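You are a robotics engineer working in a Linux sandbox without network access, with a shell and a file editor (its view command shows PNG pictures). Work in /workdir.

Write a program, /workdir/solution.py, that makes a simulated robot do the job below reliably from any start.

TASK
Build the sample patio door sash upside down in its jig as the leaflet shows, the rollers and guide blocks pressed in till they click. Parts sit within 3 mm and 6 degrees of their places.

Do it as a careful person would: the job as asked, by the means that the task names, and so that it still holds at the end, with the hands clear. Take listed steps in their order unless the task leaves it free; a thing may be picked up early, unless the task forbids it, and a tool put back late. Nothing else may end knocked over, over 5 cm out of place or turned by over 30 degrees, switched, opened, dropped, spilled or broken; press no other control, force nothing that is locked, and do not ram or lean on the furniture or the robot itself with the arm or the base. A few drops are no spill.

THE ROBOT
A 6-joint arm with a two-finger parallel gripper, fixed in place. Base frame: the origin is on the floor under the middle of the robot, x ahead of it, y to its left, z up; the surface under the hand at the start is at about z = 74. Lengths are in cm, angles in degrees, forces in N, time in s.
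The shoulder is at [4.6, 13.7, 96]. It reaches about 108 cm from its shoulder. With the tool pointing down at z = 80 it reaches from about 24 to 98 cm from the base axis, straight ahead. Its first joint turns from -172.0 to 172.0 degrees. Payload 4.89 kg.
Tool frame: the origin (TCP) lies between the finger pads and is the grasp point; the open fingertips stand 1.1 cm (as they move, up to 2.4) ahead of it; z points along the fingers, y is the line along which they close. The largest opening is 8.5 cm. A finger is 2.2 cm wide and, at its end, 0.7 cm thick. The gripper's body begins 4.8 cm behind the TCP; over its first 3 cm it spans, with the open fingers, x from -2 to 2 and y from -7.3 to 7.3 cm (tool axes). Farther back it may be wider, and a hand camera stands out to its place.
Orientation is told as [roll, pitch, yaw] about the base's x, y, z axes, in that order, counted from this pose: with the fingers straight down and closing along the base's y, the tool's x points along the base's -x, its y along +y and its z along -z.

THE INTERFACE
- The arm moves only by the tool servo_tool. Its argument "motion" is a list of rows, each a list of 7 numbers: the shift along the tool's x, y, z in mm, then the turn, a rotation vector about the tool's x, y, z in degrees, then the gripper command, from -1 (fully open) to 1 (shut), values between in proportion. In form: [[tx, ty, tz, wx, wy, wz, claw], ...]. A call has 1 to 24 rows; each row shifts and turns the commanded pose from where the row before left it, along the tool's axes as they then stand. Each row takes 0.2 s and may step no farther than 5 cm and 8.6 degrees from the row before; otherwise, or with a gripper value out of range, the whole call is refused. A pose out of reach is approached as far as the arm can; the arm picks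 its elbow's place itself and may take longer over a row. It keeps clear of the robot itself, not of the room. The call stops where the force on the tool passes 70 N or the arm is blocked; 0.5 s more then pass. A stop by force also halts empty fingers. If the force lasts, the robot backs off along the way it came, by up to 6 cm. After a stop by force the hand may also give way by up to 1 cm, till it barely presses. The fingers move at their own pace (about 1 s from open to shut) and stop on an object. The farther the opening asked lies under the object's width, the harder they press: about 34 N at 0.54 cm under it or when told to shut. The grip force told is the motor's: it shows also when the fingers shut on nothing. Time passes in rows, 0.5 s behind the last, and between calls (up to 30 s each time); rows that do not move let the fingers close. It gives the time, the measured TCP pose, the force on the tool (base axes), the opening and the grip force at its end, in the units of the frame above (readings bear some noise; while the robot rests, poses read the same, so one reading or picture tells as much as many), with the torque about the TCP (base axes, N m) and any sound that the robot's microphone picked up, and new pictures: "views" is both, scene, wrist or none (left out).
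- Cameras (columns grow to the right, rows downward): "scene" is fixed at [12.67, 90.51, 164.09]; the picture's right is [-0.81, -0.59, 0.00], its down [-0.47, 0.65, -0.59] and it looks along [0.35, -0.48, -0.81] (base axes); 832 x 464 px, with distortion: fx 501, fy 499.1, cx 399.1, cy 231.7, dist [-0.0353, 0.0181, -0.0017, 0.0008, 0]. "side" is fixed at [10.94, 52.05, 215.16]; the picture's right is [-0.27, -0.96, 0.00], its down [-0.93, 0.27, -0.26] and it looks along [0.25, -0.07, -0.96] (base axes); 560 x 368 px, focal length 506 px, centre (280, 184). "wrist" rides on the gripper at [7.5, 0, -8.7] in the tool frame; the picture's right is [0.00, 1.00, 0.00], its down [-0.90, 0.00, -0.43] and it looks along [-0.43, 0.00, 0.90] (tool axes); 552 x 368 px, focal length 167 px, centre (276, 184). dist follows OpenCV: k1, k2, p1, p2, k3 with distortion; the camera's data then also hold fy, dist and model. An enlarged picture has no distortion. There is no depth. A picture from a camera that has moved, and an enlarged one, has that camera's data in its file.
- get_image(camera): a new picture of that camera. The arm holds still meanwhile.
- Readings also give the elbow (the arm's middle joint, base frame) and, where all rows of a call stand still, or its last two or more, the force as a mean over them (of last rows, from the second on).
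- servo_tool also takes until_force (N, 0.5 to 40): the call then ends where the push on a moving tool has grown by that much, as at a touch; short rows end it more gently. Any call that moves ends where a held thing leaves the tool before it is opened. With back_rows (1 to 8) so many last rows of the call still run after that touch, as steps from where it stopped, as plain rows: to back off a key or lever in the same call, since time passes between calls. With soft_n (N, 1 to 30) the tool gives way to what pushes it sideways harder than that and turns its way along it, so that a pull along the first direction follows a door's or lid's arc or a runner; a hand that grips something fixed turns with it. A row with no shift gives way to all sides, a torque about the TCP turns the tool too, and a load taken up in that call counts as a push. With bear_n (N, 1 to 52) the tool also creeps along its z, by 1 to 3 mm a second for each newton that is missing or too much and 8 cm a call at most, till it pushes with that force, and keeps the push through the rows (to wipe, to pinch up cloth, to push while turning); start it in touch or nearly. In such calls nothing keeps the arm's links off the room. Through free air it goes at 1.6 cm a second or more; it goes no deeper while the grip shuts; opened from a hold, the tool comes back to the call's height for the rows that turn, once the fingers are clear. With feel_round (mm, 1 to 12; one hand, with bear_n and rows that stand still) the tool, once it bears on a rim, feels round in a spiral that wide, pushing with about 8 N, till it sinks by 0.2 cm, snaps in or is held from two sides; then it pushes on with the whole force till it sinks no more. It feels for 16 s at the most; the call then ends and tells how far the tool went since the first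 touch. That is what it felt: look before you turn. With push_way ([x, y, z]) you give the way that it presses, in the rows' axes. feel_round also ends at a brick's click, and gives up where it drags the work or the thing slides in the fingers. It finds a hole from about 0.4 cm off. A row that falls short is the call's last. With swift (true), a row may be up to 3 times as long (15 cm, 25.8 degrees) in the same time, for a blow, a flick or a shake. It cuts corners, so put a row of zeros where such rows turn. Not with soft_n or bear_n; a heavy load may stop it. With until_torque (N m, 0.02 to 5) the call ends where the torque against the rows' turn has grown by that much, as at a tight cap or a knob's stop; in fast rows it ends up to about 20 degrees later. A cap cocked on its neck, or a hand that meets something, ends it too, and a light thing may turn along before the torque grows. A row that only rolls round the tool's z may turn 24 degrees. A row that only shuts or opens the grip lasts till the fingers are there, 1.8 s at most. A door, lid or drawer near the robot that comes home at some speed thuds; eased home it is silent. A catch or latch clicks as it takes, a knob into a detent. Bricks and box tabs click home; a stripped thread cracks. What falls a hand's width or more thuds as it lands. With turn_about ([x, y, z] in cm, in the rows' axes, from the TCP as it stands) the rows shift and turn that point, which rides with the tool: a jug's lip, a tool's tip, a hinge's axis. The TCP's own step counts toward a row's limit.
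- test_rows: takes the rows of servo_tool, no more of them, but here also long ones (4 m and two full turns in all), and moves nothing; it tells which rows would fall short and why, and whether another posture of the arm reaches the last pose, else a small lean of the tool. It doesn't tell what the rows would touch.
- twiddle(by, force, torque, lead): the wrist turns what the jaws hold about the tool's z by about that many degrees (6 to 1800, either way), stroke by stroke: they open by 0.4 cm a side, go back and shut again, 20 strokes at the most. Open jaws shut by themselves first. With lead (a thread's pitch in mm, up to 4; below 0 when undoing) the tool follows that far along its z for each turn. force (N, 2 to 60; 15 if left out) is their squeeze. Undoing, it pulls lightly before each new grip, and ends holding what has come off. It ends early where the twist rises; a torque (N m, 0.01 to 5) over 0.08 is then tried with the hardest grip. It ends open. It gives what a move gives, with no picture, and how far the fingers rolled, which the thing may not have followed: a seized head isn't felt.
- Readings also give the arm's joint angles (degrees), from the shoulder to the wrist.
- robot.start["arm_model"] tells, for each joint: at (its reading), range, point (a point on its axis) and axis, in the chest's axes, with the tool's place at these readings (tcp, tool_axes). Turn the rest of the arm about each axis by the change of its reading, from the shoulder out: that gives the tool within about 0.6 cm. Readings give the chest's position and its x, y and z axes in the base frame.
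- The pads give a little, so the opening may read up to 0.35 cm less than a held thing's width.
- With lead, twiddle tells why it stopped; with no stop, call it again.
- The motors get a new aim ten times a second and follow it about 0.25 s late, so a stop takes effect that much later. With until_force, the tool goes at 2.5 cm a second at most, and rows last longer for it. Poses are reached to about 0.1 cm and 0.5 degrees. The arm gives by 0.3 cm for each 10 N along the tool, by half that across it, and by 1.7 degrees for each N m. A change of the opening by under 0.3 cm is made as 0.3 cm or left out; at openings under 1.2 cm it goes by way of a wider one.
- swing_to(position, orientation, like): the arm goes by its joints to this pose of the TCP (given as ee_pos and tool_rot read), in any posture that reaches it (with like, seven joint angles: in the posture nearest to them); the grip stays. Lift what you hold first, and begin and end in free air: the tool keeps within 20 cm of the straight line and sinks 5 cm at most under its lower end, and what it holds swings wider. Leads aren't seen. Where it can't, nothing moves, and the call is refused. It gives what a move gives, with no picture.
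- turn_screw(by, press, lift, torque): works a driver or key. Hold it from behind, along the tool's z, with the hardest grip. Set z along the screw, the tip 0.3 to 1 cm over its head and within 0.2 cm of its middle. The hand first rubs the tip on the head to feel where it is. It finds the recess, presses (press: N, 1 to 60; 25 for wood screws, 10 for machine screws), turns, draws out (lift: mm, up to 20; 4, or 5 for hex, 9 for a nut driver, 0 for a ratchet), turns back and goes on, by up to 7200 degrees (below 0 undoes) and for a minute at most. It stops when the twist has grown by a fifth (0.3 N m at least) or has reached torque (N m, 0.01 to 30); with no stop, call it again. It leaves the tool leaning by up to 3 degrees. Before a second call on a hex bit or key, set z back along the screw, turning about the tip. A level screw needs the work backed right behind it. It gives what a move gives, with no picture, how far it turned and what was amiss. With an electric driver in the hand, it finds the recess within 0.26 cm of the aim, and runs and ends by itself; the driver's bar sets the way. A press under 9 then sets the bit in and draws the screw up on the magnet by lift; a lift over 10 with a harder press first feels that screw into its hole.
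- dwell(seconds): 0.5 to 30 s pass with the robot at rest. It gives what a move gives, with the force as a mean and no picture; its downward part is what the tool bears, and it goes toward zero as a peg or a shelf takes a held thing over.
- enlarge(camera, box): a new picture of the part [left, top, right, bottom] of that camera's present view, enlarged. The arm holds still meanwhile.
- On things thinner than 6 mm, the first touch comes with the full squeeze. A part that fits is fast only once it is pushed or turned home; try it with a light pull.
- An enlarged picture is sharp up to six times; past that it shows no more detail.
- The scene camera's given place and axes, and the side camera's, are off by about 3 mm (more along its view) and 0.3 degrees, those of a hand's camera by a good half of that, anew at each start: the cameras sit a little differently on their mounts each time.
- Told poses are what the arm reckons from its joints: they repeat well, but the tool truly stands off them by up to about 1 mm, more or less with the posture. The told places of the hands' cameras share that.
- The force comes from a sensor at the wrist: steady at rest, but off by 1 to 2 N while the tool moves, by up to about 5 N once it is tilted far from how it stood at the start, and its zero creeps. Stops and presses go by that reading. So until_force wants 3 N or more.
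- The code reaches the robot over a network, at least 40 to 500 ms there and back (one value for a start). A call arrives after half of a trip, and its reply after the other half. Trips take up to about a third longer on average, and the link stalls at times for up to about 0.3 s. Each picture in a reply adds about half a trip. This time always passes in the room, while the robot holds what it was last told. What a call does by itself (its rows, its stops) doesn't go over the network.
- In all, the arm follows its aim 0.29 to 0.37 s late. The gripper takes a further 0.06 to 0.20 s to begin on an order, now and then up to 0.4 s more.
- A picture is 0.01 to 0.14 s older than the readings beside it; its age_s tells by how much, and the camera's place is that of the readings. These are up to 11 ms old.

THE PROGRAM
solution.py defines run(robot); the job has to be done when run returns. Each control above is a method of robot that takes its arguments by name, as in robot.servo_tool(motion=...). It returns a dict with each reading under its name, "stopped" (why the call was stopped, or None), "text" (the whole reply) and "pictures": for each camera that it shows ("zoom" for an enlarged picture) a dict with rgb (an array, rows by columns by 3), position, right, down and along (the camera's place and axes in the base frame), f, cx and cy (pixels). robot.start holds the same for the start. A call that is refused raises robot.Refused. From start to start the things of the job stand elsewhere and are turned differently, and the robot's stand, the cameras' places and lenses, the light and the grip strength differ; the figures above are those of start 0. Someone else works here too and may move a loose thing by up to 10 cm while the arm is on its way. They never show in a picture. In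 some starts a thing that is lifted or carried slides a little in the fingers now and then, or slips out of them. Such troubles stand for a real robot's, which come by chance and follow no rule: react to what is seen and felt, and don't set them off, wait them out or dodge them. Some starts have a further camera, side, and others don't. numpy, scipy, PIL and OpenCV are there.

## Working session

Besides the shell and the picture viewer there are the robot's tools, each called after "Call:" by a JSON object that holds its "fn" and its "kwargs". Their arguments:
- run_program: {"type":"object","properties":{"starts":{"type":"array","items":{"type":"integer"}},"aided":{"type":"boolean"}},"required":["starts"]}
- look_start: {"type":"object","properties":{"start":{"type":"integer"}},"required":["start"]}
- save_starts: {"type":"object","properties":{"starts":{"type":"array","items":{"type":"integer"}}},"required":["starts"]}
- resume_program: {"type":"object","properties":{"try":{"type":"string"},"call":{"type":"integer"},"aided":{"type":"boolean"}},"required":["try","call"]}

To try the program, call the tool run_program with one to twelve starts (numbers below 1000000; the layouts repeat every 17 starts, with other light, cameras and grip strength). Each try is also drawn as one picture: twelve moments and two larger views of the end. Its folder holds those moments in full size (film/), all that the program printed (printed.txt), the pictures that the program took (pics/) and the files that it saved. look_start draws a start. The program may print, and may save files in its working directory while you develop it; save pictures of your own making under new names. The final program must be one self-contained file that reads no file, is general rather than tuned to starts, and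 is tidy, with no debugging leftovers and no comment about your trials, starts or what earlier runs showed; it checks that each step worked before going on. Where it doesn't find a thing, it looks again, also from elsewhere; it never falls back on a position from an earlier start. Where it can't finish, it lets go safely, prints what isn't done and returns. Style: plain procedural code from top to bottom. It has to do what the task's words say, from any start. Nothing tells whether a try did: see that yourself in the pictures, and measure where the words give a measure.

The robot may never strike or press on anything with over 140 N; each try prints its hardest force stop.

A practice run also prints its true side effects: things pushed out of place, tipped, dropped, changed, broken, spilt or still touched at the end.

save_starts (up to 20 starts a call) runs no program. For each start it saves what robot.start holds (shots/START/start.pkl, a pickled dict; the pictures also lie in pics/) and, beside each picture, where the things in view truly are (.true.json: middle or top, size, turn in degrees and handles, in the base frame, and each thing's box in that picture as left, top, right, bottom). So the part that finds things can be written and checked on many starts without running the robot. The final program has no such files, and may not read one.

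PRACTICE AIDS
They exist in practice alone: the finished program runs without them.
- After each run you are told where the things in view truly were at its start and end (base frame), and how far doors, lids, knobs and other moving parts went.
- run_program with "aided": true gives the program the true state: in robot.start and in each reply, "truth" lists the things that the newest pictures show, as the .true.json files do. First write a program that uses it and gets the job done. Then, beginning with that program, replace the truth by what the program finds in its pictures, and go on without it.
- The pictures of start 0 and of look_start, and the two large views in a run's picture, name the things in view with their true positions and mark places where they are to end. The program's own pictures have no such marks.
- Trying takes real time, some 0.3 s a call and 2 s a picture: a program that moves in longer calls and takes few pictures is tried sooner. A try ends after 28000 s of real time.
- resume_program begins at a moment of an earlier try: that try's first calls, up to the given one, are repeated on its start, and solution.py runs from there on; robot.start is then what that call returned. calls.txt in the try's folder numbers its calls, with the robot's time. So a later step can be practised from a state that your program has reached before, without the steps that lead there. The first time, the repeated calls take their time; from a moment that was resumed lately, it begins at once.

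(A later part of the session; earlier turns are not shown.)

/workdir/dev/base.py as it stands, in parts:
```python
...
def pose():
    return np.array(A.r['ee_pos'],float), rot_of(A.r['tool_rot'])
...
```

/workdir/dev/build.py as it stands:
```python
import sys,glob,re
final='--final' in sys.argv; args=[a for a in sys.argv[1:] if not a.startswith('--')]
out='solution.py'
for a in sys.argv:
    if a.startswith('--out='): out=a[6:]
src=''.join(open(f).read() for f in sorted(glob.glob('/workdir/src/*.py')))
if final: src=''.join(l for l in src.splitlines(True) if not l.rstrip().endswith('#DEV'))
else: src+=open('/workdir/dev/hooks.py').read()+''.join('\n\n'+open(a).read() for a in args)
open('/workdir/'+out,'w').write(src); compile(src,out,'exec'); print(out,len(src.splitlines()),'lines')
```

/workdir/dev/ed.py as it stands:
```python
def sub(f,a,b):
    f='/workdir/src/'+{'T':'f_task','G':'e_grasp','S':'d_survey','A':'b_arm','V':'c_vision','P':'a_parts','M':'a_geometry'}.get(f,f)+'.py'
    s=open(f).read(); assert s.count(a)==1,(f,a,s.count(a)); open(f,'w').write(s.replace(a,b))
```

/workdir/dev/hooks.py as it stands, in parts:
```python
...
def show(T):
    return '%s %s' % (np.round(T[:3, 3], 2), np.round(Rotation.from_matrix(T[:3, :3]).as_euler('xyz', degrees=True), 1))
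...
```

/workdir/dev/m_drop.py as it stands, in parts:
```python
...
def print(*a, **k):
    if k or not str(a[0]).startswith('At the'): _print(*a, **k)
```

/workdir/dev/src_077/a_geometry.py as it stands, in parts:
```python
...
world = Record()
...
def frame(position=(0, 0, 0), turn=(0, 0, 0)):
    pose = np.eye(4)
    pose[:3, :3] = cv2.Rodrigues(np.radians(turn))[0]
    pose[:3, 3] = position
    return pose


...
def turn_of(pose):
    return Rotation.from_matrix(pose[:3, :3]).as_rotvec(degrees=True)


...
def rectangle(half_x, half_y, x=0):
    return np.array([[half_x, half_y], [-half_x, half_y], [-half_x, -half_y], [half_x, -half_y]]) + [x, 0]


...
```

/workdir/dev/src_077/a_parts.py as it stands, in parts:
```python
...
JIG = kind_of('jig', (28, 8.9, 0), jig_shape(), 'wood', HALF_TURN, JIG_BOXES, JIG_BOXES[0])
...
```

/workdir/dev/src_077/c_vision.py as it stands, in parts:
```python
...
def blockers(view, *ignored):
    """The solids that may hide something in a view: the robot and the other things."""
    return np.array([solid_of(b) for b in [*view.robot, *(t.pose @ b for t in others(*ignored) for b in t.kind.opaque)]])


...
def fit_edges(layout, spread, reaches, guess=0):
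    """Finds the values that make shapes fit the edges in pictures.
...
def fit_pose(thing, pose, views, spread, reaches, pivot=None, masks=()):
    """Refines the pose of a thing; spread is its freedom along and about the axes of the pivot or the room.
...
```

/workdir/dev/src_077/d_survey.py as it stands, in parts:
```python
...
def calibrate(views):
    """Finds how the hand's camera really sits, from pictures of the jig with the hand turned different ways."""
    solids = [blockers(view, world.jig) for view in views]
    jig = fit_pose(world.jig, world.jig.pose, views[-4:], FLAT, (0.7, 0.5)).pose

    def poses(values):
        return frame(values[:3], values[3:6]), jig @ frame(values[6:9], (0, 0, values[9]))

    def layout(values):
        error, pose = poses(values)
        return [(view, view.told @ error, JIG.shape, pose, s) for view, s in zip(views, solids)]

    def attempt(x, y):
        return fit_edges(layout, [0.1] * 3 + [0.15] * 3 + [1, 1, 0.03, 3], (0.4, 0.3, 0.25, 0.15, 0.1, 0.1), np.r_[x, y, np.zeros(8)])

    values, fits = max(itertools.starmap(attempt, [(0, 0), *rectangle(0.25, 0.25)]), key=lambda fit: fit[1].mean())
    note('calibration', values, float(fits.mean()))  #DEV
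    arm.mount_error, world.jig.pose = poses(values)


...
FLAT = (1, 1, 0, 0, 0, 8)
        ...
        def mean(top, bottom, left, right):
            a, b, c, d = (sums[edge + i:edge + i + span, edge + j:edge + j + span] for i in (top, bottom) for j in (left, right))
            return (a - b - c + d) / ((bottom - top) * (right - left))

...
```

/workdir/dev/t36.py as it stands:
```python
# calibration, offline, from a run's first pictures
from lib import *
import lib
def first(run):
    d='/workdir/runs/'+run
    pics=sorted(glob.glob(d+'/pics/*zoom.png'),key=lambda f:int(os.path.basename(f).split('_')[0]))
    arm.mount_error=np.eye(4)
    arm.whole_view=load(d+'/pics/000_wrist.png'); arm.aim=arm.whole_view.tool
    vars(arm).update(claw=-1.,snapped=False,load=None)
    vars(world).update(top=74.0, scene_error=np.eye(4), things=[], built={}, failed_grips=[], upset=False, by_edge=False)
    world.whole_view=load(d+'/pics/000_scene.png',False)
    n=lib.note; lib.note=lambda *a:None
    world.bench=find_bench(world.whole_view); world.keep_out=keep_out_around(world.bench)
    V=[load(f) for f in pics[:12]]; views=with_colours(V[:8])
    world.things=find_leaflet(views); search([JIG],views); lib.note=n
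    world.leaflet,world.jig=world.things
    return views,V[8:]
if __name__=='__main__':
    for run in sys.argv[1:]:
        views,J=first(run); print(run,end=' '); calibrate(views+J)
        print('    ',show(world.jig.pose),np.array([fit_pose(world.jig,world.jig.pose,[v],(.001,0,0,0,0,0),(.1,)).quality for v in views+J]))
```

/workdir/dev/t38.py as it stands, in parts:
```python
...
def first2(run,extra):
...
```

```bash
cd /workdir/dev && cat > t39.py <<'EOF'
from t38 import *
def runs_of(views,starts,jig):
    solids=[blockers(v,world.jig) for v in views]
    def layout(values):
        e,p=frame(values[:3], values[3:6]), jig @ frame(values[6:9], (0, 0, values[9]))
        return [(v, v.told @ e, JIG.shape, p, s) for v, s in zip(views, solids)]
    return [fit_edges(layout, [0.1] * 3 + [0.15] * 3 + [1, 1, 0.03, 3], (0.4, 0.3, 0.25, 0.15, 0.1, 0.1), s) for s in starts]
def variants(V):
    j0=world.jig.pose.copy()
    j1=fit_pose(world.jig, world.jig.pose, V[-4:], FLAT, (0.7, 0.5)).pose
    G=list(itertools.product((-.5,-.25,0,.25,.5),repeat=2))
    A=runs_of(V,[np.r_[x,y,np.zeros(8)] for x,y in G],j1)
    R=(inv(j0)@V[0].told)[:2,:2]
    B=runs_of(V,[np.r_[x,y,0,0,0,0,R@[x,y],0,0] for x,y in G],j0)
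    return A,B,j0,j1,G
if __name__=='__main__':
  rng=np.random.default_rng(int(sys.argv[1]))
  for run in sys.argv[2:]:
    views,J=first2(run,np.eye(4)); A,B,j0,j1,G=variants(views+J)
    b,f=max(A+B,key=lambda t:t[1].mean()); E=frame(b[:3],b[3:6]); q0=f.mean()
    def line_(tag,A,B):
        qa=np.array([f.mean() for _,f in A]); qb=np.array([f.mean() for _,f in B]); old=qa[[12,6,8,16,18]]
        print(run,tag,'q0 %.2f best %.2f'%(q0,max(qa.max(),qb.max())),'old',(old>q0-.02).sum(),'A',(qa>q0-.02).sum(),'B',(qb>q0-.02).sum(),flush=True)
    line_('plain',A,B)
    for k in range(2):
        want=frame(rng.normal(0,[.2,.2,.35]),rng.normal(0,.2,3))
        try: views,J=first2(run,E@inv(want))
        except ValueError: print(run,'jig not found',show(want)); continue
        A,B,*_=variants(views+J); line_(str(np.r_[want[:3,3],turn_of(want)]),A,B)
EOF
(timeout 570 python3 t39.py 1 077_start1{51,41,42,43,44,45,46} > /tmp/c1.txt 2>&1 &) ; timeout 570 python3 t39.py 2 077_start1{48,47,49,50,52} 068_start1{35,32} > /tmp/c2.txt 2>&1; sleep 5; cat /tmp/c1.txt /tmp/c2.txt
```

```text
077_start151 plain q0 0.78 best 0.78 old 0 A 2 B 3
077_start151 [ 0.07  0.16  0.12 -0.26  0.18  0.09] q0 0.78 best 0.78 old 2 A 9 B 5
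077_start151 [-0.11  0.12  0.13  0.06  0.01  0.11] q0 0.78 best 0.78 old 5 A 12 B 8
077_start141 plain q0 0.77 best 0.77 old 3 A 10 B 8
077_start141 [-0.15 -0.03 -0.17  0.12  0.01 -0.06] q0 0.77 best 0.77 old 5 A 13 B 7
077_start141 [-0.16 -0.05  0.   -0.06  0.26  0.2 ] q0 0.77 best 0.77 old 5 A 9 B 8
077_start142 plain q0 0.65 best 0.65 old 5 A 13 B 8
077_start142 [-0.54 -0.38 -0.06 -0.08  0.04  0.04] q0 0.65 best 0.65 old 0 A 0 B 4
077_start142 [ 0.42 -0.22 -0.13  0.41  0.13  0.13] q0 0.65 best 0.65 old 0 A 0 B 2
077_start143 plain q0 0.72 best 0.72 old 3 A 11 B 7
077_start143 [-0.1  -0.33  0.06  0.02 -0.25 -0.14] q0 0.72 best 0.72 old 1 A 3 B 4
077_start143 [-0.01 -0.19 -0.03  0.02  0.01 -0.1 ] q0 0.72 best 0.72 old 3 A 9 B 7
077_start144 plain q0 0.68 best 0.68 old 4 A 12 B 8
077_start144 [ 0.12  0.18  0.11 -0.16  0.15 -0.1 ] q0 0.68 best 0.68 old 2 A 10 B 6
077_start144 [ 0.18 -0.21  0.32 -0.   -0.25 -0.06] q0 0.68 best 0.68 old 5 A 10 B 8
077_start145 plain q0 0.77 best 0.77 old 4 A 13 B 10
077_start145 [ 0.01  0.05 -0.34 -0.22  0.04 -0.09] q0 0.77 best 0.77 old 5 A 10 B 8
077_start145 [ 0.05  0.15 -0.58  0.05  0.24 -0.06] q0 0.77 best 0.77 old 4 A 13 B 9
077_start146 plain q0 0.70 best 0.70 old 5 A 12 B 10
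077_start146 [-0.16  0.15  0.09  0.18 -0.07 -0.3 ] q0 0.70 best 0.70 old 3 A 8 B 8
077_start146 [-0.02 -0.09  0.27  0.04 -0.33 -0.24] q0 0.70 best 0.70 old 3 A 9 B 8
077_start148 plain q0 0.66 best 0.66 old 2 A 5 B 7
077_start148 [ 0.04 -0.1  -0.14 -0.49  0.36  0.23] q0 0.66 best 0.66 old 3 A 11 B 7
077_start148 [-0.07  0.15  0.1  -0.11  0.2  -0.06] q0 0.66 best 0.66 old 3 A 9 B 7
077_start147 plain q0 0.74 best 0.74 old 3 A 13 B 9
077_start147 [-0.07 -0.16  0.16 -0.02  0.11 -0.12] q0 0.74 best 0.74 old 5 A 13 B 8
077_start147 [ 0.03 -0.18  0.29  0.04  0.07  0.08] q0 0.74 best 0.74 old 5 A 12 B 9
077_start149 plain q0 0.80 best 0.80 old 4 A 12 B 8
077_start149 [-0.2   0.16  0.72 -0.33 -0.35 -0.3 ] q0 0.80 best 0.80 old 0 A 0 B 1
077_start149 [0.17 0.03 0.38 0.14 0.04 0.06] q0 0.80 best 0.80 old 3 A 9 B 9
077_start150 plain q0 0.81 best 0.81 old 5 A 9 B 8
077_start150 [-0.03  0.17 -0.4  -0.08  0.05  0.36] q0 0.81 best 0.81 old 5 A 11 B 8
077_start150 [-0.15 -0.22 -0.2   0.19 -0.05  0.26] q0 0.81 best 0.81 old 2 A 5 B 4
077_start152 plain q0 0.73 best 0.73 old 5 A 11 B 8
077_start152 [-0.37  0.23  0.36 -0.28  0.03  0.24] q0 0.73 best 0.74 old 0 A 0 B 3
077_start152 [ 0.02  0.2   0.83  0.05 -0.06 -0.15] q0 0.73 best 0.73 old 0 A 0 B 3
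068_start135 plain q0 0.66 best 0.66 old 4 A 7 B 5
068_start135 [ 0.13 -0.04 -0.06 -0.02  0.13 -0.21] q0 0.66 best 0.66 old 4 A 12 B 7
068_start135 [-0.31 -0.49  0.42  0.01  0.3  -0.  ] q0 0.66 best 0.66 old 2 A 7 B 6
068_start132 plain q0 0.70 best 0.70 old 3 A 9 B 7
068_start132 [-0.15  0.1  -0.03 -0.25 -0.18  0.35] q0 0.70 best 0.70 old 3 A 11 B 8
068_start132 [ 0.07  0.08 -0.1  -0.14  0.18 -0.02] q0 0.70 best 0.70 old 3 A 10 B 7
```

```bash
cd /workdir/dev && cat > t40.py <<'EOF'
from t39 import *
rng=np.random.default_rng(int(sys.argv[1]))
def go(V,G):
    j0=world.jig.pose.copy(); R=(inv(j0)@V[0].told)[:2,:3]
    return runs_of(V,[np.r_[x,y,z,0,0,0,R@[x,y,z],0,0] for x,y,z in G],j0)
s5=np.linspace(-.5,.5,5); s7=np.linspace(-.6,.6,7)
for run in sys.argv[2:]:
    views,J=first2(run,np.eye(4)); B=go(views+J,list(itertools.product(s5,s5,[0])))
    b,f=max(B,key=lambda t:t[1].mean()); E=frame(b[:3],b[3:6]); q0=f.mean()
    for k in range(2):
        want=frame(rng.normal(0,[.28,.28,.5]),rng.normal(0,.28,3))
        try: views,J=first2(run,E@inv(want))
        except ValueError: print(run,'jig not found',np.r_[want[:3,3],turn_of(want)]); continue
        out=[]
        for G in (itertools.product(s7,s7,[0]),itertools.product(s5,s5,[-.45,0,.45])):
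            T=go(views+J,list(G)); q=np.array([f.mean() for _,f in T]); out+=[(q>q0-.02).sum(),'%.2f'%q.max()]
        print(run,np.r_[want[:3,3],turn_of(want)],'q0 %.2f'%q0,out,flush=True)
EOF
(timeout 570 python3 t40.py 3 077_start1{51,41,42,43,44,45,46} > /tmp/c1.txt 2>&1 &) ; timeout 570 python3 t40.py 4 077_start1{48,47,49,50,52} 068_start1{35,32} > /tmp/c2.txt 2>&1; sleep 5; cat /tmp/c1.txt /tmp/c2.txt
```

```text
077_start151 [ 0.57 -0.72  0.21 -0.16 -0.13 -0.06] q0 0.78 [np.int64(6), '0.77', np.int64(8), '0.77']
077_start151 [-0.57 -0.06 -0.43  0.93  0.06 -0.1 ] q0 0.78 [np.int64(0), '0.61', np.int64(1), '0.77']
077_start141 [-0.08 -0.19 -0.53 -0.11  0.13 -0.07] q0 0.77 [np.int64(10), '0.77', np.int64(13), '0.77']
077_start141 [ 0.27 -0.06  0.01  0.43  0.15 -0.14] q0 0.77 [np.int64(12), '0.77', np.int64(15), '0.77']
077_start142 [-0.05  0.15  0.97 -0.08 -0.07  0.28] q0 0.65 [np.int64(6), '0.65', np.int64(11), '0.65']
077_start142 [-0.25 -0.08  0.44  0.16  0.03  0.19] q0 0.65 [np.int64(16), '0.65', np.int64(22), '0.65']
077_start143 [-0.79  0.29 -0.48 -0.47  0.08  0.2 ] q0 0.72 [np.int64(1), '0.72', np.int64(0), '0.67']
077_start143 [-0.12 -0.3   0.01 -0.01  0.39  0.21] q0 0.72 [np.int64(12), '0.72', np.int64(17), '0.72']
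077_start144 [ 0.05  0.31 -0.1  -0.26  0.16  0.16] q0 0.68 [np.int64(8), '0.68', np.int64(10), '0.68']
077_start144 [-0.06 -0.22  0.11 -0.7   0.19  0.14] q0 0.68 [np.int64(8), '0.68', np.int64(13), '0.68']
077_start145 [-0.46  0.02 -0.48  0.21 -0.57 -0.26] q0 0.77 [np.int64(1), '0.76', np.int64(2), '0.77']
077_start145 [ 0.2   0.32 -1.08 -0.14  0.09 -0.17] q0 0.77 [np.int64(0), '0.74', np.int64(4), '0.77']
077_start146 [ 0.45 -0.33  0.18 -0.29  0.39 -0.01] q0 0.70 [np.int64(7), '0.70', np.int64(10), '0.70']
077_start148 [-0.18 -0.05  0.83  0.18 -0.46 -0.  ] q0 0.66 [np.int64(11), '0.66', np.int64(10), '0.66']
077_start148 [-0.17  0.04 -0.8   0.07  0.07  0.44] q0 0.66 [np.int64(2), '0.66', np.int64(9), '0.66']
077_start147 [ 0.09  0.14 -0.75  0.63 -0.54  0.31] q0 0.74 [np.int64(0), '0.64', np.int64(6), '0.73']
077_start147 [-0.09 -0.25 -0.33 -0.19  0.11 -0.03] q0 0.74 [np.int64(12), '0.74', np.int64(17), '0.74']
077_start149 [ 0.42 -0.51 -0.   -0.25  0.22 -0.59] q0 0.80 [np.int64(11), '0.80', np.int64(13), '0.80']
077_start149 [-0.1   0.06 -0.74  0.28  0.05  0.28] q0 0.80 [np.int64(0), '0.76', np.int64(8), '0.80']
077_start150 [ 0.27 -0.27 -0.4  -0.06  0.21  0.24] q0 0.81 [np.int64(8), '0.81', np.int64(9), '0.81']
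077_start150 [-0.2  -0.17 -0.4  -0.16 -0.07 -0.04] q0 0.81 [np.int64(13), '0.81', np.int64(15), '0.81']
077_start152 [ 0.58 -0.14 -0.14  0.13 -0.27 -0.1 ] q0 0.73 [np.int64(10), '0.73', np.int64(13), '0.73']
077_start152 [ 0.    0.22 -0.66  0.38 -0.1   0.05] q0 0.73 [np.int64(7), '0.73', np.int64(12), '0.73']
068_start135 [ 0.24  0.19  0.53  0.05 -0.01  0.09] q0 0.66 [np.int64(12), '0.66', np.int64(15), '0.66']
068_start135 [-0.28  0.34 -0.39 -0.35  0.58 -0.04] q0 0.66 [np.int64(5), '0.66', np.int64(5), '0.66']
068_start132 [-0.33  0.52 -0.16  0.3  -0.23 -0.07] q0 0.70 [np.int64(10), '0.70', np.int64(7), '0.70']
```

```bash
cd /workdir && python3 - <<'EOF'
exec(open('/workdir/dev/ed.py').read())
sub('S','''    """Finds how the hand's camera really sits, from pictures of the jig with the hand turned different ways."""
    solids = [blockers(view, world.jig) for view in views]
    jig = fit_pose(world.jig, world.jig.pose, views[-4:], FLAT, (0.7, 0.5)).pose
''','''    """Finds how the hand's camera really sits, from pictures of the jig with the hand turned different ways.

    The jig was found in views like the first, so a guess at the camera's shift moves the jig along.
    """
    solids, jig = [blockers(view, world.jig) for view in views], world.jig.pose
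''')
sub('S','''    def attempt(x, y):
        return fit_edges(layout, [0.1] * 3 + [0.15] * 3 + [1, 1, 0.03, 3], (0.4, 0.3, 0.25, 0.15, 0.1, 0.1), np.r_[x, y, np.zeros(8)])

    values, fits = max(itertools.starmap(attempt, [(0, 0), *rectangle(0.25, 0.25)]), key=lambda fit: fit[1].mean())
''','''    def attempt(shift):
        guess = np.r_[shift, 0, 0, 0, (inv(jig) @ views[0].told)[:2, :3] @ shift, 0, 0]
        return fit_edges(layout, [0.1] * 3 + [0.15] * 3 + [1, 1, 0.03, 3], (0.4, 0.3, 0.25, 0.15, 0.1, 0.1), guess)

    across = np.linspace(-0.5, 0.5, 5)
    values, fits = max(map(attempt, itertools.product(across, across, (-0.45, 0, 0.45))), key=lambda fit: fit[1].mean())
''')
EOF
cd dev; (timeout 500 python3 t36.py 077_start1{51,41,42,43,44,45} > /tmp/c1.txt 2>&1 &) ; timeout 500 python3 t36.py 077_start1{48,46,47,49,50,52} > /tmp/c2.txt 2>&1; sleep 8; cat /tmp/c1.txt /tmp/c2.txt
```

```text
077_start151 calibration [-0.01 -0.22 -0.17  0.26 -0.08 -0.05 -0.08  0.49 -0.04  0.01] 0.78
     [78.47 32.6  73.96] [ 0.   0.  90.1] [0.82 0.72 0.74 0.79 0.79 0.71 0.8  0.8  0.77 0.8  0.75 0.79]
077_start141 calibration [ 0.06 -0.11 -0.38 -0.06 -0.03  0.11  0.04  0.2  -0.04 -0.06] 0.77
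     [73.44 47.46 73.96] [ 0.  0. 90.] [0.81 0.75 0.71 0.8  0.79 0.76 0.74 0.81 0.76 0.79 0.76 0.76]
077_start142 calibration [ 0.1  -0.17 -0.11 -0.07 -0.05  0.14  0.09  0.16 -0.01 -0.12] 0.65
     [58.47 42.54 73.99] [ 0.   0.  90.1] [0.63 0.67 0.65 0.64 0.66 0.64 0.58 0.74 0.67 0.69 0.63 0.64]
077_start143 calibration [-0.14 -0.1   0.27 -0.17 -0.13 -0.27 -0.38 -0.18 -0.03  0.06] 0.72
     [63.52 32.52 73.97] [ 0.  0. 90.] [0.76 0.72 0.66 0.76 0.74 0.7  0.69 0.72 0.71 0.75 0.72 0.72]
077_start144 calibration [ 0.11  0.15 -0.32 -0.11  0.07 -0.28  0.02 -0.15 -0.08  0.27] 0.68
     [73.38 37.58 73.92] [ 0.  0. 90.] [0.72 0.66 0.65 0.73 0.71 0.68 0.64 0.72 0.65 0.73 0.65 0.67]
077_start145 calibration [ 0.1   0.11  0.18  0.07  0.02  0.01  0.12 -0.13 -0.02  0.01] 0.77
     [63.52 37.61 73.98] [ 0.  0. 90.] [0.82 0.74 0.71 0.8  0.81 0.71 0.71 0.84 0.74 0.79 0.76 0.78]
077_start148 calibration [ 0.24  0.17  0.17 -0.05  0.09 -0.05  0.29 -0.3  -0.04  0.07] 0.66
     [68.55 37.5  73.96] [ 0.  0. 90.] [0.71 0.64 0.63 0.71 0.71 0.63 0.58 0.72 0.64 0.69 0.65 0.66]
077_start146 calibration [-0.07  0.07  0.05  0.19 -0.11 -0.07 -0.19  0.07 -0.03 -0.01] 0.70
     [68.47 37.58 73.97] [ 0.   0.  90.1] [0.71 0.69 0.65 0.76 0.7  0.66 0.64 0.7  0.7  0.73 0.67 0.72]
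077_start147 calibration [-0.01  0.09  0.25 -0.05 -0.15  0.04 -0.16 -0.24 -0.   -0.09] 0.74
     [68.42 42.55 74.  ] [ 0.   0.  90.1] [0.79 0.72 0.67 0.78 0.77 0.68 0.68 0.79 0.71 0.77 0.71 0.75]
077_start149 calibration [ 0.29 -0.04  0.    0.19 -0.03 -0.23  0.18  0.15 -0.02  0.08] 0.80
     [68.45 47.64 73.98] [ 0.   0.  90.1] [0.84 0.79 0.76 0.81 0.83 0.77 0.77 0.85 0.78 0.81 0.8  0.81]
077_start150 calibration [ 0.02 -0.06  0.13 -0.05  0.05 -0.01  0.06 -0.04 -0.03 -0.  ] 0.81
     [63.5  37.54 73.97] [ 0.  0. 90.] [0.86 0.8  0.76 0.82 0.84 0.74 0.77 0.86 0.8  0.82 0.8  0.81]
077_start152 calibration [ 0.06  0.07  0.24  0.1  -0.15  0.11 -0.04 -0.06 -0.02 -0.12] 0.74
     [63.5  37.54 73.98] [ 0.  0. 90.] [0.74 0.67 0.71 0.67 0.79 0.72 0.74 0.73 0.71 0.76 0.74 0.77]
```

```bash
cd /workdir && python3 dev/build.py --final && cp -r src dev/src_078 && cp solution.py dev/solution_078.py && python3 -c "import ast;ast.parse(open('solution.py').read())" && grep -c DEV solution.py; grep -n "rectangle(" solution.py | head -5; wc -l solution.py
```

```text
solution.py 2064 lines
0
105:def rectangle(half_x, half_y, x=0):
169:    sockets = [rectangle(0.83, 0.83, x) for x in (-SOCKET, SOCKET)] + [rectangle(8.83, 0.36)]
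171:    return join(prism(rectangle(11.5, 1.3), -half_height, half_height),
177:    shape = join(prism(np.vstack([rectangle(1.6, 1.3), notch]), -6, 6), *[rim(rectangle(0.83, 0.83), z) for z in (-6, 6)])
178:    shape.solids = prism(rectangle(1.6, 1.3), -6, 6).solids
2064 solution.py
```

Call:
{"fn": "run_program", "kwargs": {"starts": [153,154,155,156,157,158,159,160,161,162,163,164]}}

```text
start 153: the program ran to its end; ended at 889 s after 384 calls; force stops 0; side effects: none; picture: runs/078_start153/film.png
truly, at the start (base frame, cm): head rail middle [46.0, 69.7, 75.6], turned -92.0 degrees; corner peg middle [51.1, 71.7, 76.5], turned 2.0 degrees; corner peg middle [50.3, 53.8, 76.5], turned 32.0 degrees; corner peg middle [41.0, 56.9, 76.5], turned -129.0 degrees; corner peg middle [64.7, 80.7, 76.5], turned 114.0 degrees; sash stile middle [62.5, 19.0, 80.0], turned -43.0 degrees; sash stile middle [67.4, 34.1, 80.0], turned 73.0 degrees; acrylic pane middle [57.2, 67.4, 81.5], turned -90.0 degrees; roller rail middle [43.3, 39.2, 76.2], turned -97.0 degrees; dust seal middle [43.3, 3.6, 75.2], turned -63.0 degrees; sash roller middle [48.5, 21.9, 74.7], turned -135.0 degrees; guide block middle [64.1, 24.6, 75.1], turned 112.0 degrees; sash roller middle [78.2, 35.8, 74.7], turned -90.0 degrees; guide block middle [49.2, 15.1, 75.1], turned 136.0 degrees
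truly, at the end (base frame, cm): head rail middle [58.5, 42.6, 76.4], turned -90.0 degrees; corner peg middle [58.4, 32.6, 89.9], turned 0.0 degrees; corner peg middle [58.5, 52.5, 77.9], turned 0.0 degrees; corner peg middle [58.5, 32.7, 77.9], turned 180.0 degrees; corner peg middle [58.5, 52.5, 89.9], turned 90.0 degrees; sash stile middle [58.6, 52.5, 84.0], turned -90.0 degrees; sash stile middle [58.4, 32.7, 84.0], turned 90.0 degrees; acrylic pane middle [58.5, 42.5, 83.9], turned -90.0 degrees; roller rail middle [58.4, 42.5, 92.2], turned -90.0 degrees; dust seal middle [58.5, 42.5, 94.4], turned -90.0 degrees; sash roller middle [58.5, 48.0, 93.9], turned 90.0 degrees; guide block middle [58.4, 32.6, 94.3], turned 88.0 degrees; sash roller middle [58.4, 37.0, 93.9], turned 90.0 degrees; guide block middle [58.5, 52.4, 94.3], turned 180.0 degrees; leaflet middle [76.4, 61.9, 88.7], turned -90.0 degrees; pane holder middle [57.4, 67.4, 75.5], turned -90.0 degrees
At the first stile: the roller is not where it was.
The sash is built.

start 154: the program ran to its end; ended at 781 s after 395 calls; force stops 0; side effects: none; picture: runs/078_start154/film.png
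truly, at the start (base frame, cm): head rail middle [50.6, 76.7, 75.6], turned 83.0 degrees; corner peg middle [45.1, 73.8, 76.5], turned -115.0 degrees; corner peg middle [57.6, 78.8, 76.5], turned 100.0 degrees; corner peg middle [45.3, 49.2, 76.5], turned -143.0 degrees; corner peg middle [53.1, 40.8, 76.5], turned 173.0 degrees; sash stile middle [50.4, 47.7, 80.0], turned 116.0 degrees; sash stile middle [70.0, 20.8, 80.0], turned 102.0 degrees; acrylic pane middle [64.1, 74.6, 81.5], turned -94.0 degrees; roller rail middle [44.1, 34.2, 76.2], turned -95.0 degrees; dust seal middle [78.2, 17.4, 75.2], turned -78.0 degrees; sash roller middle [49.4, 16.3, 74.7], turned 65.0 degrees; guide block middle [73.5, 36.6, 75.1], turned 131.0 degrees; sash roller middle [57.1, 17.3, 74.7], turned -7.0 degrees; guide block middle [58.2, 26.0, 75.1], turned 56.0 degrees; oil bottle middle [67.0, 0.7, 78.9], turned -90.0 degrees; track brush middle [63.7, -5.3, 78.3], turned -90.0 degrees
truly, at the end (base frame, cm): head rail middle [58.5, 47.6, 76.4], turned 90.0 degrees; corner peg middle [58.6, 57.4, 77.9], turned -90.0 degrees; corner peg middle [58.6, 57.4, 89.9], turned 90.0 degrees; corner peg middle [58.4, 37.6, 89.9], turned 180.0 degrees; corner peg middle [58.5, 37.6, 77.9], turned -180.0 degrees; sash stile middle [58.4, 37.6, 84.0], turned 90.0 degrees; sash stile middle [58.5, 57.4, 84.0], turned -90.0 degrees; acrylic pane middle [58.5, 47.5, 83.9], turned -90.0 degrees; roller rail middle [58.5, 47.6, 92.2], turned -90.0 degrees; dust seal middle [58.6, 47.6, 94.4], turned -90.0 degrees; sash roller middle [58.5, 42.1, 93.9], turned 90.0 degrees; guide block middle [58.6, 57.5, 94.3], turned -179.0 degrees; sash roller middle [58.6, 53.1, 93.9], turned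 90.0 degrees; guide block middle [58.5, 37.7, 94.3], turned 90.0 degrees; leaflet middle [76.1, 64.2, 88.7], turned -91.0 degrees; pane holder middle [64.4, 74.6, 75.5], turned -94.0 degrees
At the second roller: the roller slipped out of the fingers.
The sash is built.

start 155: the program ran to its end; ended at 1612 s after 710 calls; force stops 0; side effects: none; picture: runs/078_start155/film.png
truly, at the start (base frame, cm): head rail middle [49.1, 61.5, 75.6], turned -95.0 degrees; corner peg middle [55.2, 72.3, 76.5], turned 9.0 degrees; corner peg middle [54.3, 58.7, 76.5], turned 31.0 degrees; corner peg middle [63.0, 56.3, 76.5], turned 113.0 degrees; corner peg middle [72.2, 71.6, 76.5], turned -40.0 degrees; sash stile middle [53.8, 13.1, 80.0], turned -12.0 degrees; sash stile middle [71.7, 31.4, 80.0], turned -172.0 degrees; acrylic pane middle [70.4, 60.0, 81.5], turned -80.0 degrees; roller rail middle [51.9, 32.7, 76.2], turned -81.0 degrees; dust seal middle [59.1, -5.5, 75.2], turned -7.0 degrees; sash roller middle [79.4, 5.3, 74.7], turned 124.0 degrees; guide block middle [59.1, 3.0, 75.1], turned -162.0 degrees; sash roller middle [72.8, 25.7, 74.7], turned 7.0 degrees; guide block middle [74.1, 16.1, 75.1], turned -135.0 degrees
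truly, at the end (base frame, cm): head rail middle [63.5, 32.6, 76.4], turned -90.0 degrees; corner peg middle [63.6, 42.5, 77.9], turned 0.0 degrees; corner peg middle [63.5, 22.6, 77.9], turned 0.0 degrees; corner peg middle [63.6, 42.5, 89.9], turned 90.0 degrees; corner peg middle [63.5, 22.6, 89.9], turned 0.0 degrees; sash stile middle [63.5, 22.6, 84.0], turned 91.0 degrees; sash stile middle [63.6, 42.5, 84.0], turned -90.0 degrees; acrylic pane middle [63.5, 32.6, 83.9], turned -90.0 degrees; roller rail middle [63.6, 32.5, 92.2], turned -90.0 degrees; dust seal middle [63.6, 32.5, 94.4], turned 89.0 degrees; sash roller middle [63.5, 27.0, 93.9], turned -90.0 degrees; guide block middle [63.5, 22.6, 94.3], turned 179.0 degrees; sash roller middle [63.6, 38.0, 93.9], turned -90.0 degrees; guide block middle [63.6, 42.4, 94.3], turned 1.0 degrees; leaflet middle [82.9, 52.5, 88.7], turned -90.0 degrees; pane holder middle [70.7, 60.0, 75.5], turned -80.0 degrees
At the first stile: the first stile would not go in.
At the first stile: the arm was stopped on its way.
At the first stile: the arm was stopped on its way.
At the first stile: the arm was stopped on its way.
At the first stile: the arm was stopped on its way.
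At the first stile: the arm was stopped on its way.
At the pane: the pane slipped out of the fingers.
At the first roller: the roller slipped out of the fingers.
At the first roller: the roller slipped out of the fingers.
At the first roller: the roller is not where it was.
The sash is built.

start 156: the program ran to its end; ended at 846 s after 394 calls; force stops 0; side effects: none; picture: runs/078_start156/film.png
truly, at the start (base frame, cm): head rail middle [58.8, 56.7, 75.6], turned 114.0 degrees; corner peg middle [70.7, 63.6, 76.5], turned -122.0 degrees; corner peg middle [71.5, 55.5, 76.5], turned 103.0 degrees; corner peg middle [83.6, 52.6, 76.5], turned -9.0 degrees; corner peg middle [53.5, 39.1, 76.5], turned -105.0 degrees; sash stile middle [68.5, 8.3, 80.0], turned 175.0 degrees; sash stile middle [69.9, 14.2, 80.0], turned -145.0 degrees; acrylic pane middle [78.6, 62.3, 81.5], turned -89.0 degrees; roller rail middle [60.2, 30.4, 76.2], turned -81.0 degrees; dust seal middle [91.7, 25.0, 75.2], turned -89.0 degrees; sash roller middle [68.9, -2.2, 74.7], turned -1.0 degrees; guide block middle [68.0, 21.8, 75.1], turned -170.0 degrees; sash roller middle [81.0, 12.1, 74.7], turned -113.0 degrees; guide block middle [59.9, 16.0, 75.1], turned -91.0 degrees
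truly, at the end (base frame, cm): head rail middle [73.5, 32.6, 76.4], turned 90.0 degrees; corner peg middle [73.5, 42.5, 77.9], turned -90.0 degrees; corner peg middle [73.4, 22.7, 89.9], turned 90.0 degrees; corner peg middle [73.5, 42.5, 89.9], turned -90.0 degrees; corner peg middle [73.5, 22.7, 77.9], turned -179.0 degrees; sash stile middle [73.4, 22.7, 84.0], turned 91.0 degrees; sash stile middle [73.6, 42.5, 84.0], turned -91.0 degrees; acrylic pane middle [73.5, 32.6, 83.9], turned -90.0 degrees; roller rail middle [73.4, 32.6, 92.2], turned -90.0 degrees; dust seal middle [73.5, 32.6, 94.4], turned -90.0 degrees; sash roller middle [73.4, 27.1, 93.9], turned 90.0 degrees; guide block middle [73.5, 42.5, 94.3], turned 179.0 degrees; sash roller middle [73.5, 38.1, 93.9], turned 90.0 degrees; guide block middle [73.4, 22.7, 94.3], turned -90.0 degrees; leaflet middle [93.0, 52.7, 88.7], turned -89.0 degrees; pane holder middle [79.0, 62.3, 75.5], turned -89.0 degrees
The sash is built.

start 157: the program ran to its end; ended at 777 s after 402 calls; force stops 0; side effects: none; picture: runs/078_start157/film.png
truly, at the start (base frame, cm): head rail middle [49.0, 65.0, 75.6], turned -90.0 degrees; corner peg middle [54.5, 54.0, 76.5], turned 97.0 degrees; corner peg middle [49.1, 44.4, 76.5], turned 99.0 degrees; corner peg middle [54.3, 49.4, 76.5], turned 150.0 degrees; corner peg middle [53.1, 66.3, 76.5], turned -58.0 degrees; sash stile middle [54.5, 0.2, 80.0], turned -97.0 degrees; sash stile middle [62.5, 11.9, 80.0], turned 66.0 degrees; acrylic pane middle [67.5, 68.9, 81.5], turned -92.0 degrees; roller rail middle [52.2, 30.0, 76.2], turned -77.0 degrees; dust seal middle [76.3, 19.9, 75.2], turned -165.0 degrees; sash roller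 middle [64.5, 19.1, 74.7], turned -144.0 degrees; guide block middle [53.6, 11.9, 75.1], turned -152.0 degrees; sash roller middle [47.6, 12.6, 74.7], turned 57.0 degrees; guide block middle [80.9, 25.0, 75.1], turned -139.0 degrees
truly, at the end (base frame, cm): head rail middle [63.5, 37.5, 76.4], turned -90.0 degrees; corner peg middle [63.6, 47.5, 77.9], turned 90.0 degrees; corner peg middle [63.5, 27.7, 77.9], turned 90.0 degrees; corner peg middle [63.5, 27.7, 89.9], turned 90.0 degrees; corner peg middle [63.5, 47.5, 89.9], turned 180.0 degrees; sash stile middle [63.5, 47.5, 84.0], turned -90.0 degrees; sash stile middle [63.5, 27.7, 84.0], turned 90.0 degrees; acrylic pane middle [63.5, 37.6, 83.9], turned -90.0 degrees; roller rail middle [63.5, 37.6, 92.2], turned -90.0 degrees; dust seal middle [63.5, 37.6, 94.4], turned -90.0 degrees; sash roller middle [63.5, 43.1, 93.9], turned 90.0 degrees; guide block middle [63.4, 27.7, 94.3], turned 180.0 degrees; sash roller middle [63.4, 32.1, 93.9], turned 90.0 degrees; guide block middle [63.5, 47.5, 94.3], turned -90.0 degrees; leaflet middle [81.9, 53.6, 88.7], turned -95.0 degrees
At the first upper peg: the corner peg slipped out of the fingers.
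The sash is built.

start 158: the program ran to its end; ended at 681 s after 358 calls; force stops 0; side effects: none; picture: runs/078_start158/film.png
truly, at the start (base frame, cm): head rail middle [61.8, 73.2, 75.6], turned -101.0 degrees; corner peg middle [55.5, 82.4, 76.5], turned 109.0 degrees; corner peg middle [81.6, 46.6, 76.5], turned -62.0 degrees; corner peg middle [65.9, 47.6, 76.5], turned 75.0 degrees; corner peg middle [69.5, 73.8, 76.5], turned 47.0 degrees; sash stile middle [89.2, 27.3, 80.0], turned 130.0 degrees; sash stile middle [77.2, 28.9, 80.0], turned 128.0 degrees; acrylic pane middle [78.9, 72.7, 81.5], turned -115.0 degrees; roller rail middle [60.5, 44.8, 76.2], turned -96.0 degrees; dust seal middle [81.8, 39.4, 75.2], turned -156.0 degrees; sash roller middle [68.0, 13.0, 74.7], turned 34.0 degrees; guide block middle [66.2, 21.9, 75.1], turned -43.0 degrees; sash roller middle [59.2, 26.3, 74.7], turned 113.0 degrees; guide block middle [73.8, 20.9, 75.1], turned 26.0 degrees; track brush middle [78.7, -5.3, 78.3], turned -90.0 degrees; oil bottle middle [82.0, 0.7, 78.9], turned -90.0 degrees
truly, at the end (base frame, cm): head rail middle [73.4, 47.5, 76.4], turned -90.0 degrees; corner peg middle [73.5, 57.4, 89.9], turned 90.0 degrees; corner peg middle [73.4, 37.6, 77.9], turned -90.0 degrees; corner peg middle [73.5, 57.3, 77.9], turned 0.0 degrees; corner peg middle [73.4, 37.6, 89.9], turned 90.0 degrees; sash stile middle [73.5, 57.4, 84.0], turned -91.0 degrees; sash stile middle [73.4, 37.6, 84.0], turned 91.0 degrees; acrylic pane middle [73.4, 47.5, 83.9], turned -90.0 degrees; roller rail middle [73.5, 47.5, 92.2], turned -90.0 degrees; dust seal middle [73.5, 47.5, 94.4], turned -90.0 degrees; sash roller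 middle [73.5, 42.0, 93.9], turned 91.0 degrees; guide block middle [73.5, 57.4, 94.3], turned -2.0 degrees; sash roller middle [73.5, 53.0, 93.9], turned 90.0 degrees; guide block middle [73.4, 37.6, 94.3], turned 0.0 degrees; leaflet middle [93.1, 66.9, 88.7], turned -89.0 degrees; pane holder middle [79.1, 72.6, 75.5], turned -115.0 degrees
The sash is built.

start 159: the program ran to its end; ended at 720 s after 374 calls; force stops 0; side effects: none; picture: runs/078_start159/film.png
truly, at the start (base frame, cm): head rail middle [47.5, 74.9, 75.6], turned -84.0 degrees; corner peg middle [47.2, 60.1, 76.5], turned -117.0 degrees; corner peg middle [40.4, 77.6, 76.5], turned -114.0 degrees; corner peg middle [64.5, 59.1, 76.5], turned -169.0 degrees; corner peg middle [41.0, 42.3, 76.5], turned -74.0 degrees; sash stile middle [46.9, 9.2, 80.0], turned -61.0 degrees; sash stile middle [51.9, 31.1, 80.0], turned -68.0 degrees; acrylic pane middle [56.5, 67.0, 81.5], turned -70.0 degrees; roller rail middle [40.7, 58.0, 76.2], turned 83.0 degrees; dust seal middle [63.8, 9.3, 75.2], turned -57.0 degrees; sash roller middle [56.3, 19.6, 74.7], turned 113.0 degrees; guide block middle [65.9, 26.6, 75.1], turned -149.0 degrees; sash roller middle [69.3, 19.8, 74.7], turned -93.0 degrees; guide block middle [72.5, 34.4, 75.1], turned -122.0 degrees; pane holder middle [56.8, 67.0, 75.5], turned -70.0 degrees; leaflet middle [76.0, 62.3, 88.7], turned -93.0 degrees
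truly, at the end (base frame, cm): head rail middle [58.5, 42.5, 76.4], turned -90.0 degrees; corner peg middle [58.6, 32.7, 77.9], turned -90.0 degrees; corner peg middle [58.6, 52.4, 77.9], turned 180.0 degrees; corner peg middle [58.6, 52.4, 89.9], turned 180.0 degrees; corner peg middle [58.5, 32.6, 89.9], turned -90.0 degrees; sash stile middle [58.5, 32.6, 84.0], turned 90.0 degrees; sash stile middle [58.6, 52.4, 84.0], turned -90.0 degrees; acrylic pane middle [58.6, 42.5, 83.9], turned -90.0 degrees; roller rail middle [58.6, 42.5, 92.2], turned 90.0 degrees; dust seal middle [58.6, 42.5, 94.4], turned -90.0 degrees; sash roller middle [58.6, 37.0, 93.9], turned 90.0 degrees; guide block middle [58.5, 32.6, 94.3], turned 180.0 degrees; sash roller middle [58.6, 48.0, 93.9], turned 90.0 degrees; guide block middle [58.7, 52.4, 94.3], turned -90.0 degrees; leaflet middle [76.0, 62.3, 88.7], turned -93.0 degrees; pane holder middle [56.8, 67.0, 75.5], turned -70.0 degrees
The sash is built.

start 160: the program ran to its end; ended at 798 s after 419 calls; force stops 0; side effects: none; picture: runs/078_start160/film.png
truly, at the start (base frame, cm): head rail middle [50.1, 59.4, 75.6], turned -87.0 degrees; corner peg middle [56.0, 55.6, 76.5], turned -33.0 degrees; corner peg middle [55.6, 64.6, 76.5], turned 164.0 degrees; corner peg middle [55.6, 38.6, 76.5], turned -144.0 degrees; corner peg middle [54.3, 43.8, 76.5], turned 27.0 degrees; sash stile middle [48.3, 21.2, 80.0], turned 82.0 degrees; sash stile middle [47.8, 4.9, 80.0], turned 86.0 degrees; acrylic pane middle [68.8, 60.0, 81.5], turned -90.0 degrees; roller rail middle [54.2, 21.8, 76.2], turned -86.0 degrees; dust seal middle [67.1, -4.8, 75.2], turned 165.0 degrees; sash roller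 middle [47.5, 14.9, 74.7], turned -167.0 degrees; guide block middle [76.5, 17.8, 75.1], turned 139.0 degrees; sash roller middle [70.0, 7.9, 74.7], turned 115.0 degrees; guide block middle [72.0, 15.9, 75.1], turned 159.0 degrees
truly, at the end (base frame, cm): head rail middle [63.5, 32.5, 76.4], turned -90.0 degrees; corner peg middle [63.5, 22.6, 89.9], turned -90.0 degrees; corner peg middle [63.5, 42.4, 89.9], turned 180.0 degrees; corner peg middle [63.5, 22.6, 77.9], turned 180.0 degrees; corner peg middle [63.5, 42.5, 77.9], turned 0.0 degrees; sash stile middle [63.5, 22.6, 84.0], turned 90.0 degrees; sash stile middle [63.5, 42.4, 84.0], turned -90.0 degrees; acrylic pane middle [63.5, 32.6, 83.9], turned -90.0 degrees; roller rail middle [63.5, 32.5, 92.2], turned -90.0 degrees; dust seal middle [63.5, 32.5, 94.4], turned -90.0 degrees; sash roller middle [63.5, 27.0, 93.9], turned -90.0 degrees; guide block middle [63.5, 22.6, 94.3], turned 178.0 degrees; sash roller middle [63.5, 38.0, 93.9], turned 89.0 degrees; guide block middle [63.5, 42.4, 94.3], turned 179.0 degrees; leaflet middle [81.8, 53.0, 88.7], turned -94.0 degrees; pane holder middle [69.0, 60.0, 75.5], turned -90.0 degrees
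At the first stile: the stile slipped out of the fingers.
At the first roller: the roller slipped out of the fingers.
The sash is built.

start 161: the program ran to its end; ended at 1205 s after 533 calls; force stops 0; side effects: none; picture: runs/078_start161/film.png
truly, at the start (base frame, cm): head rail middle [64.2, 58.8, 75.6], turned -92.0 degrees; corner peg middle [68.7, 72.0, 76.5], turned -116.0 degrees; corner peg middle [56.0, 59.4, 76.5], turned -29.0 degrees; corner peg middle [81.2, 48.7, 76.5], turned -17.0 degrees; corner peg middle [77.4, 73.8, 76.5], turned 136.0 degrees; sash stile middle [86.1, 25.0, 80.0], turned 151.0 degrees; sash stile middle [74.9, 9.8, 80.0], turned -147.0 degrees; acrylic pane middle [75.8, 62.3, 81.5], turned -99.0 degrees; roller rail middle [62.5, 34.2, 76.2], turned -103.0 degrees; dust seal middle [58.0, 19.3, 75.2], turned -143.0 degrees; sash roller middle [84.7, 3.1, 74.7], turned 137.0 degrees; guide block middle [87.4, 13.0, 75.1], turned 103.0 degrees; sash roller middle [80.6, 17.7, 74.7], turned 109.0 degrees; guide block middle [57.0, 13.6, 75.1], turned -40.0 degrees
truly, at the end (base frame, cm): head rail middle [73.5, 37.5, 76.4], turned -90.0 degrees; corner peg middle [73.6, 27.5, 89.9], turned -90.0 degrees; corner peg middle [73.4, 47.4, 77.9], turned -90.0 degrees; corner peg middle [73.5, 27.5, 77.9], turned 0.0 degrees; corner peg middle [73.5, 47.4, 89.9], turned -179.0 degrees; sash stile middle [73.4, 47.4, 84.0], turned -89.0 degrees; sash stile middle [73.5, 27.5, 84.0], turned 90.0 degrees; acrylic pane middle [73.5, 37.5, 83.9], turned -90.0 degrees; roller rail middle [73.5, 37.5, 92.2], turned -89.0 degrees; dust seal middle [73.5, 37.5, 94.4], turned -90.0 degrees; sash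 roller middle [73.5, 43.0, 93.9], turned 91.0 degrees; guide block middle [73.6, 27.6, 94.3], turned 91.0 degrees; sash roller middle [73.6, 32.0, 93.9], turned 90.0 degrees; guide block middle [73.4, 47.4, 94.3], turned 0.0 degrees; leaflet middle [92.1, 58.7, 88.7], turned -91.0 degrees; pane holder middle [76.2, 62.2, 75.5], turned -99.0 degrees
At the pane: the pane slipped out of the fingers.
At the pane: the pane slipped out of the fingers.
The sash is built.

start 162: the program ran to its end; ended at 832 s after 411 calls; force stops 0; side effects: none; picture: runs/078_start162/film.png
truly, at the start (base frame, cm): head rail middle [48.4, 43.7, 75.6], turned 90.0 degrees; corner peg middle [58.9, 60.5, 76.5], turned -52.0 degrees; corner peg middle [55.2, 70.6, 76.5], turned 152.0 degrees; corner peg middle [49.4, 74.1, 76.5], turned 155.0 degrees; corner peg middle [54.2, 63.8, 76.5], turned 54.0 degrees; sash stile middle [69.4, 22.1, 80.0], turned -55.0 degrees; sash stile middle [66.3, 10.9, 80.0], turned -177.0 degrees; acrylic pane middle [66.0, 64.1, 81.5], turned -97.0 degrees; roller rail middle [53.6, 40.1, 76.2], turned -88.0 degrees; dust seal middle [76.6, 8.0, 75.2], turned -166.0 degrees; sash roller middle [56.0, 18.3, 74.7], turned -135.0 degrees; guide block middle [74.1, 14.4, 75.1], turned 105.0 degrees; sash roller middle [78.1, 26.3, 74.7], turned -130.0 degrees; guide block middle [53.7, 11.2, 75.1], turned 37.0 degrees; oil bottle middle [72.0, -9.3, 78.9], turned -90.0 degrees; track brush middle [68.7, -15.3, 78.3], turned -90.0 degrees
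truly, at the end (base frame, cm): head rail middle [63.5, 37.5, 76.4], turned 90.0 degrees; corner peg middle [63.6, 27.6, 89.9], turned -90.0 degrees; corner peg middle [63.5, 47.5, 89.9], turned 90.0 degrees; corner peg middle [63.6, 47.5, 77.9], turned 90.0 degrees; corner peg middle [63.5, 27.7, 77.9], turned 0.0 degrees; sash stile middle [63.6, 47.5, 84.0], turned -89.0 degrees; sash stile middle [63.6, 27.6, 84.0], turned 90.0 degrees; acrylic pane middle [63.6, 37.5, 83.9], turned -90.0 degrees; roller rail middle [63.6, 37.5, 92.2], turned -90.0 degrees; dust seal middle [63.6, 37.5, 94.4], turned -90.0 degrees; sash roller middle [63.6, 32.0, 93.9], turned 90.0 degrees; guide block middle [63.6, 27.6, 94.3], turned 90.0 degrees; sash roller middle [63.5, 43.0, 93.9], turned 90.0 degrees; guide block middle [63.5, 47.4, 94.3], turned 91.0 degrees; leaflet middle [81.7, 55.8, 88.7], turned -92.0 degrees; pane holder middle [66.3, 64.0, 75.5], turned -97.0 degrees
At the pane: the pane slipped out of the fingers.
At the pane: the arm was stopped on its way.
At the pane: no pane was found.
The sash is built.

start 163: the program ran to its end; ended at 906 s after 396 calls; force stops 0; side effects: none; picture: runs/078_start163/film.png
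truly, at the start (base frame, cm): head rail middle [52.3, 65.4, 75.6], turned -85.0 degrees; corner peg middle [62.2, 62.8, 76.5], turned 110.0 degrees; corner peg middle [58.5, 68.1, 76.5], turned 171.0 degrees; corner peg middle [60.7, 55.2, 76.5], turned 107.0 degrees; corner peg middle [68.3, 19.9, 76.5], turned -49.0 degrees; sash stile middle [59.0, 38.6, 80.0], turned 122.0 degrees; sash stile middle [61.7, -3.5, 80.0], turned 123.0 degrees; acrylic pane middle [75.3, 62.4, 81.5], turned -83.0 degrees; roller rail middle [52.5, 40.2, 76.2], turned -98.0 degrees; dust seal middle [77.3, 36.2, 75.2], turned 140.0 degrees; sash roller middle [58.6, 19.4, 74.7], turned -61.0 degrees; guide block middle [78.0, 22.4, 75.1], turned -33.0 degrees; sash roller middle [70.2, 12.7, 74.7], turned 50.0 degrees; guide block middle [63.4, 9.2, 75.1], turned 110.0 degrees; track brush middle [73.7, -15.3, 78.3], turned -90.0 degrees; oil bottle middle [77.0, -9.3, 78.9], turned -90.0 degrees
truly, at the end (base frame, cm): head rail middle [68.5, 37.6, 76.4], turned -90.0 degrees; corner peg middle [68.6, 47.5, 77.9], turned 90.0 degrees; corner peg middle [68.5, 27.7, 89.9], turned 180.0 degrees; corner peg middle [68.5, 27.7, 77.9], turned 90.0 degrees; corner peg middle [68.6, 47.5, 89.9], turned 0.0 degrees; sash stile middle [68.5, 27.7, 84.0], turned 91.0 degrees; sash stile middle [68.6, 47.5, 84.0], turned -91.0 degrees; acrylic pane middle [68.5, 37.7, 83.9], turned -90.0 degrees; roller rail middle [68.5, 37.7, 92.2], turned -90.0 degrees; dust seal middle [68.5, 37.7, 94.4], turned 89.0 degrees; sash roller middle [68.6, 43.2, 93.9], turned 90.0 degrees; guide block middle [68.6, 47.6, 94.3], turned 89.0 degrees; sash roller middle [68.5, 32.2, 93.9], turned 90.0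 degrees; guide block middle [68.5, 27.8, 94.3], turned 89.0 degrees; leaflet middle [88.1, 57.9, 88.7], turned -91.0 degrees; pane holder middle [75.5, 62.5, 75.5], turned -83.0 degrees
At the first guide block: the guide block slipped out of the fingers.
The sash is built.

start 164: the program ran to its end; ended at 1773 s after 890 calls; force stops 0; side effects: none; picture: runs/078_start164/film.png
truly, at the start (base frame, cm): head rail middle [54.1, 70.6, 75.6], turned -91.0 degrees; corner peg middle [66.6, 79.9, 76.5], turned 123.0 degrees; corner peg middle [77.2, 55.6, 76.5], turned 80.0 degrees; corner peg middle [49.4, 59.4, 76.5], turned -90.0 degrees; corner peg middle [71.9, 81.1, 76.5], turned 69.0 degrees; sash stile middle [61.6, 7.3, 80.0], turned 117.0 degrees; sash stile middle [90.8, 34.0, 80.0], turned 66.0 degrees; acrylic pane middle [63.6, 68.2, 81.5], turned -122.0 degrees; roller rail middle [55.7, 44.8, 76.2], turned -106.0 degrees; dust seal middle [56.2, 11.2, 75.2], turned 8.0 degrees; sash roller middle [70.9, 21.4, 74.7], turned -61.0 degrees; guide block middle [62.1, 20.4, 75.1], turned -2.0 degrees; sash roller middle [81.0, 37.1, 74.7], turned 100.0 degrees; guide block middle [72.8, 15.4, 75.1], turned -70.0 degrees; oil bottle middle [77.0, -4.3, 78.9], turned -90.0 degrees; track brush middle [73.7, -10.3, 78.3], turned -90.0 degrees
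truly, at the end (base frame, cm): head rail middle [68.5, 42.6, 76.4], turned -90.0 degrees; corner peg middle [68.8, 32.3, 89.9], turned 0.0 degrees; corner peg middle [68.5, 32.6, 77.9], turned 90.0 degrees; corner peg middle [68.5, 52.5, 78.1], turned -90.0 degrees; corner peg middle [76.9, 76.6, 74.8], turned 66.0 degrees; sash stile middle [68.6, 32.4, 84.0], turned 90.0 degrees; sash stile middle [68.4, 52.9, 84.1], turned 90.0 degrees; acrylic pane middle [68.6, 42.6, 84.2], turned -90.0 degrees; roller rail middle [59.7, 34.8, 76.8], turned 131.0 degrees; dust seal middle [56.2, 11.2, 75.2], turned 8.0 degrees; sash roller middle [59.6, 54.4, 74.7], turned 30.0 degrees; guide block middle [62.1, 20.4, 75.1], turned -2.0 degrees; sash roller middle [57.5, 40.2, 76.0], turned -48.0 degrees; guide block middle [72.8, 15.4, 75.1], turned -70.0 degrees; leaflet middle [87.7, 63.4, 88.7], turned -90.0 degrees; pane holder middle [63.8, 68.0, 75.5], turned -122.0 degrees
At the roller rail: the roller rail would not go in.
At the roller rail: the roller rail is not where it was.
At the first roller: the first roller is not at its seat.
At the first roller: something is in the way of the arm.
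At the first roller: the first roller would not go in.
At the first roller: the roller slipped out of the fingers.
At the first roller: the sash had tipped.
At the first roller: the sash had tipped.
At the first roller: the first roller is not at its seat.
At the first roller: the sash had tipped.
Stopped: the first roller could not be brought to its place
Not done: first roller, second roller, first guide block, second guide block, dust seal
```

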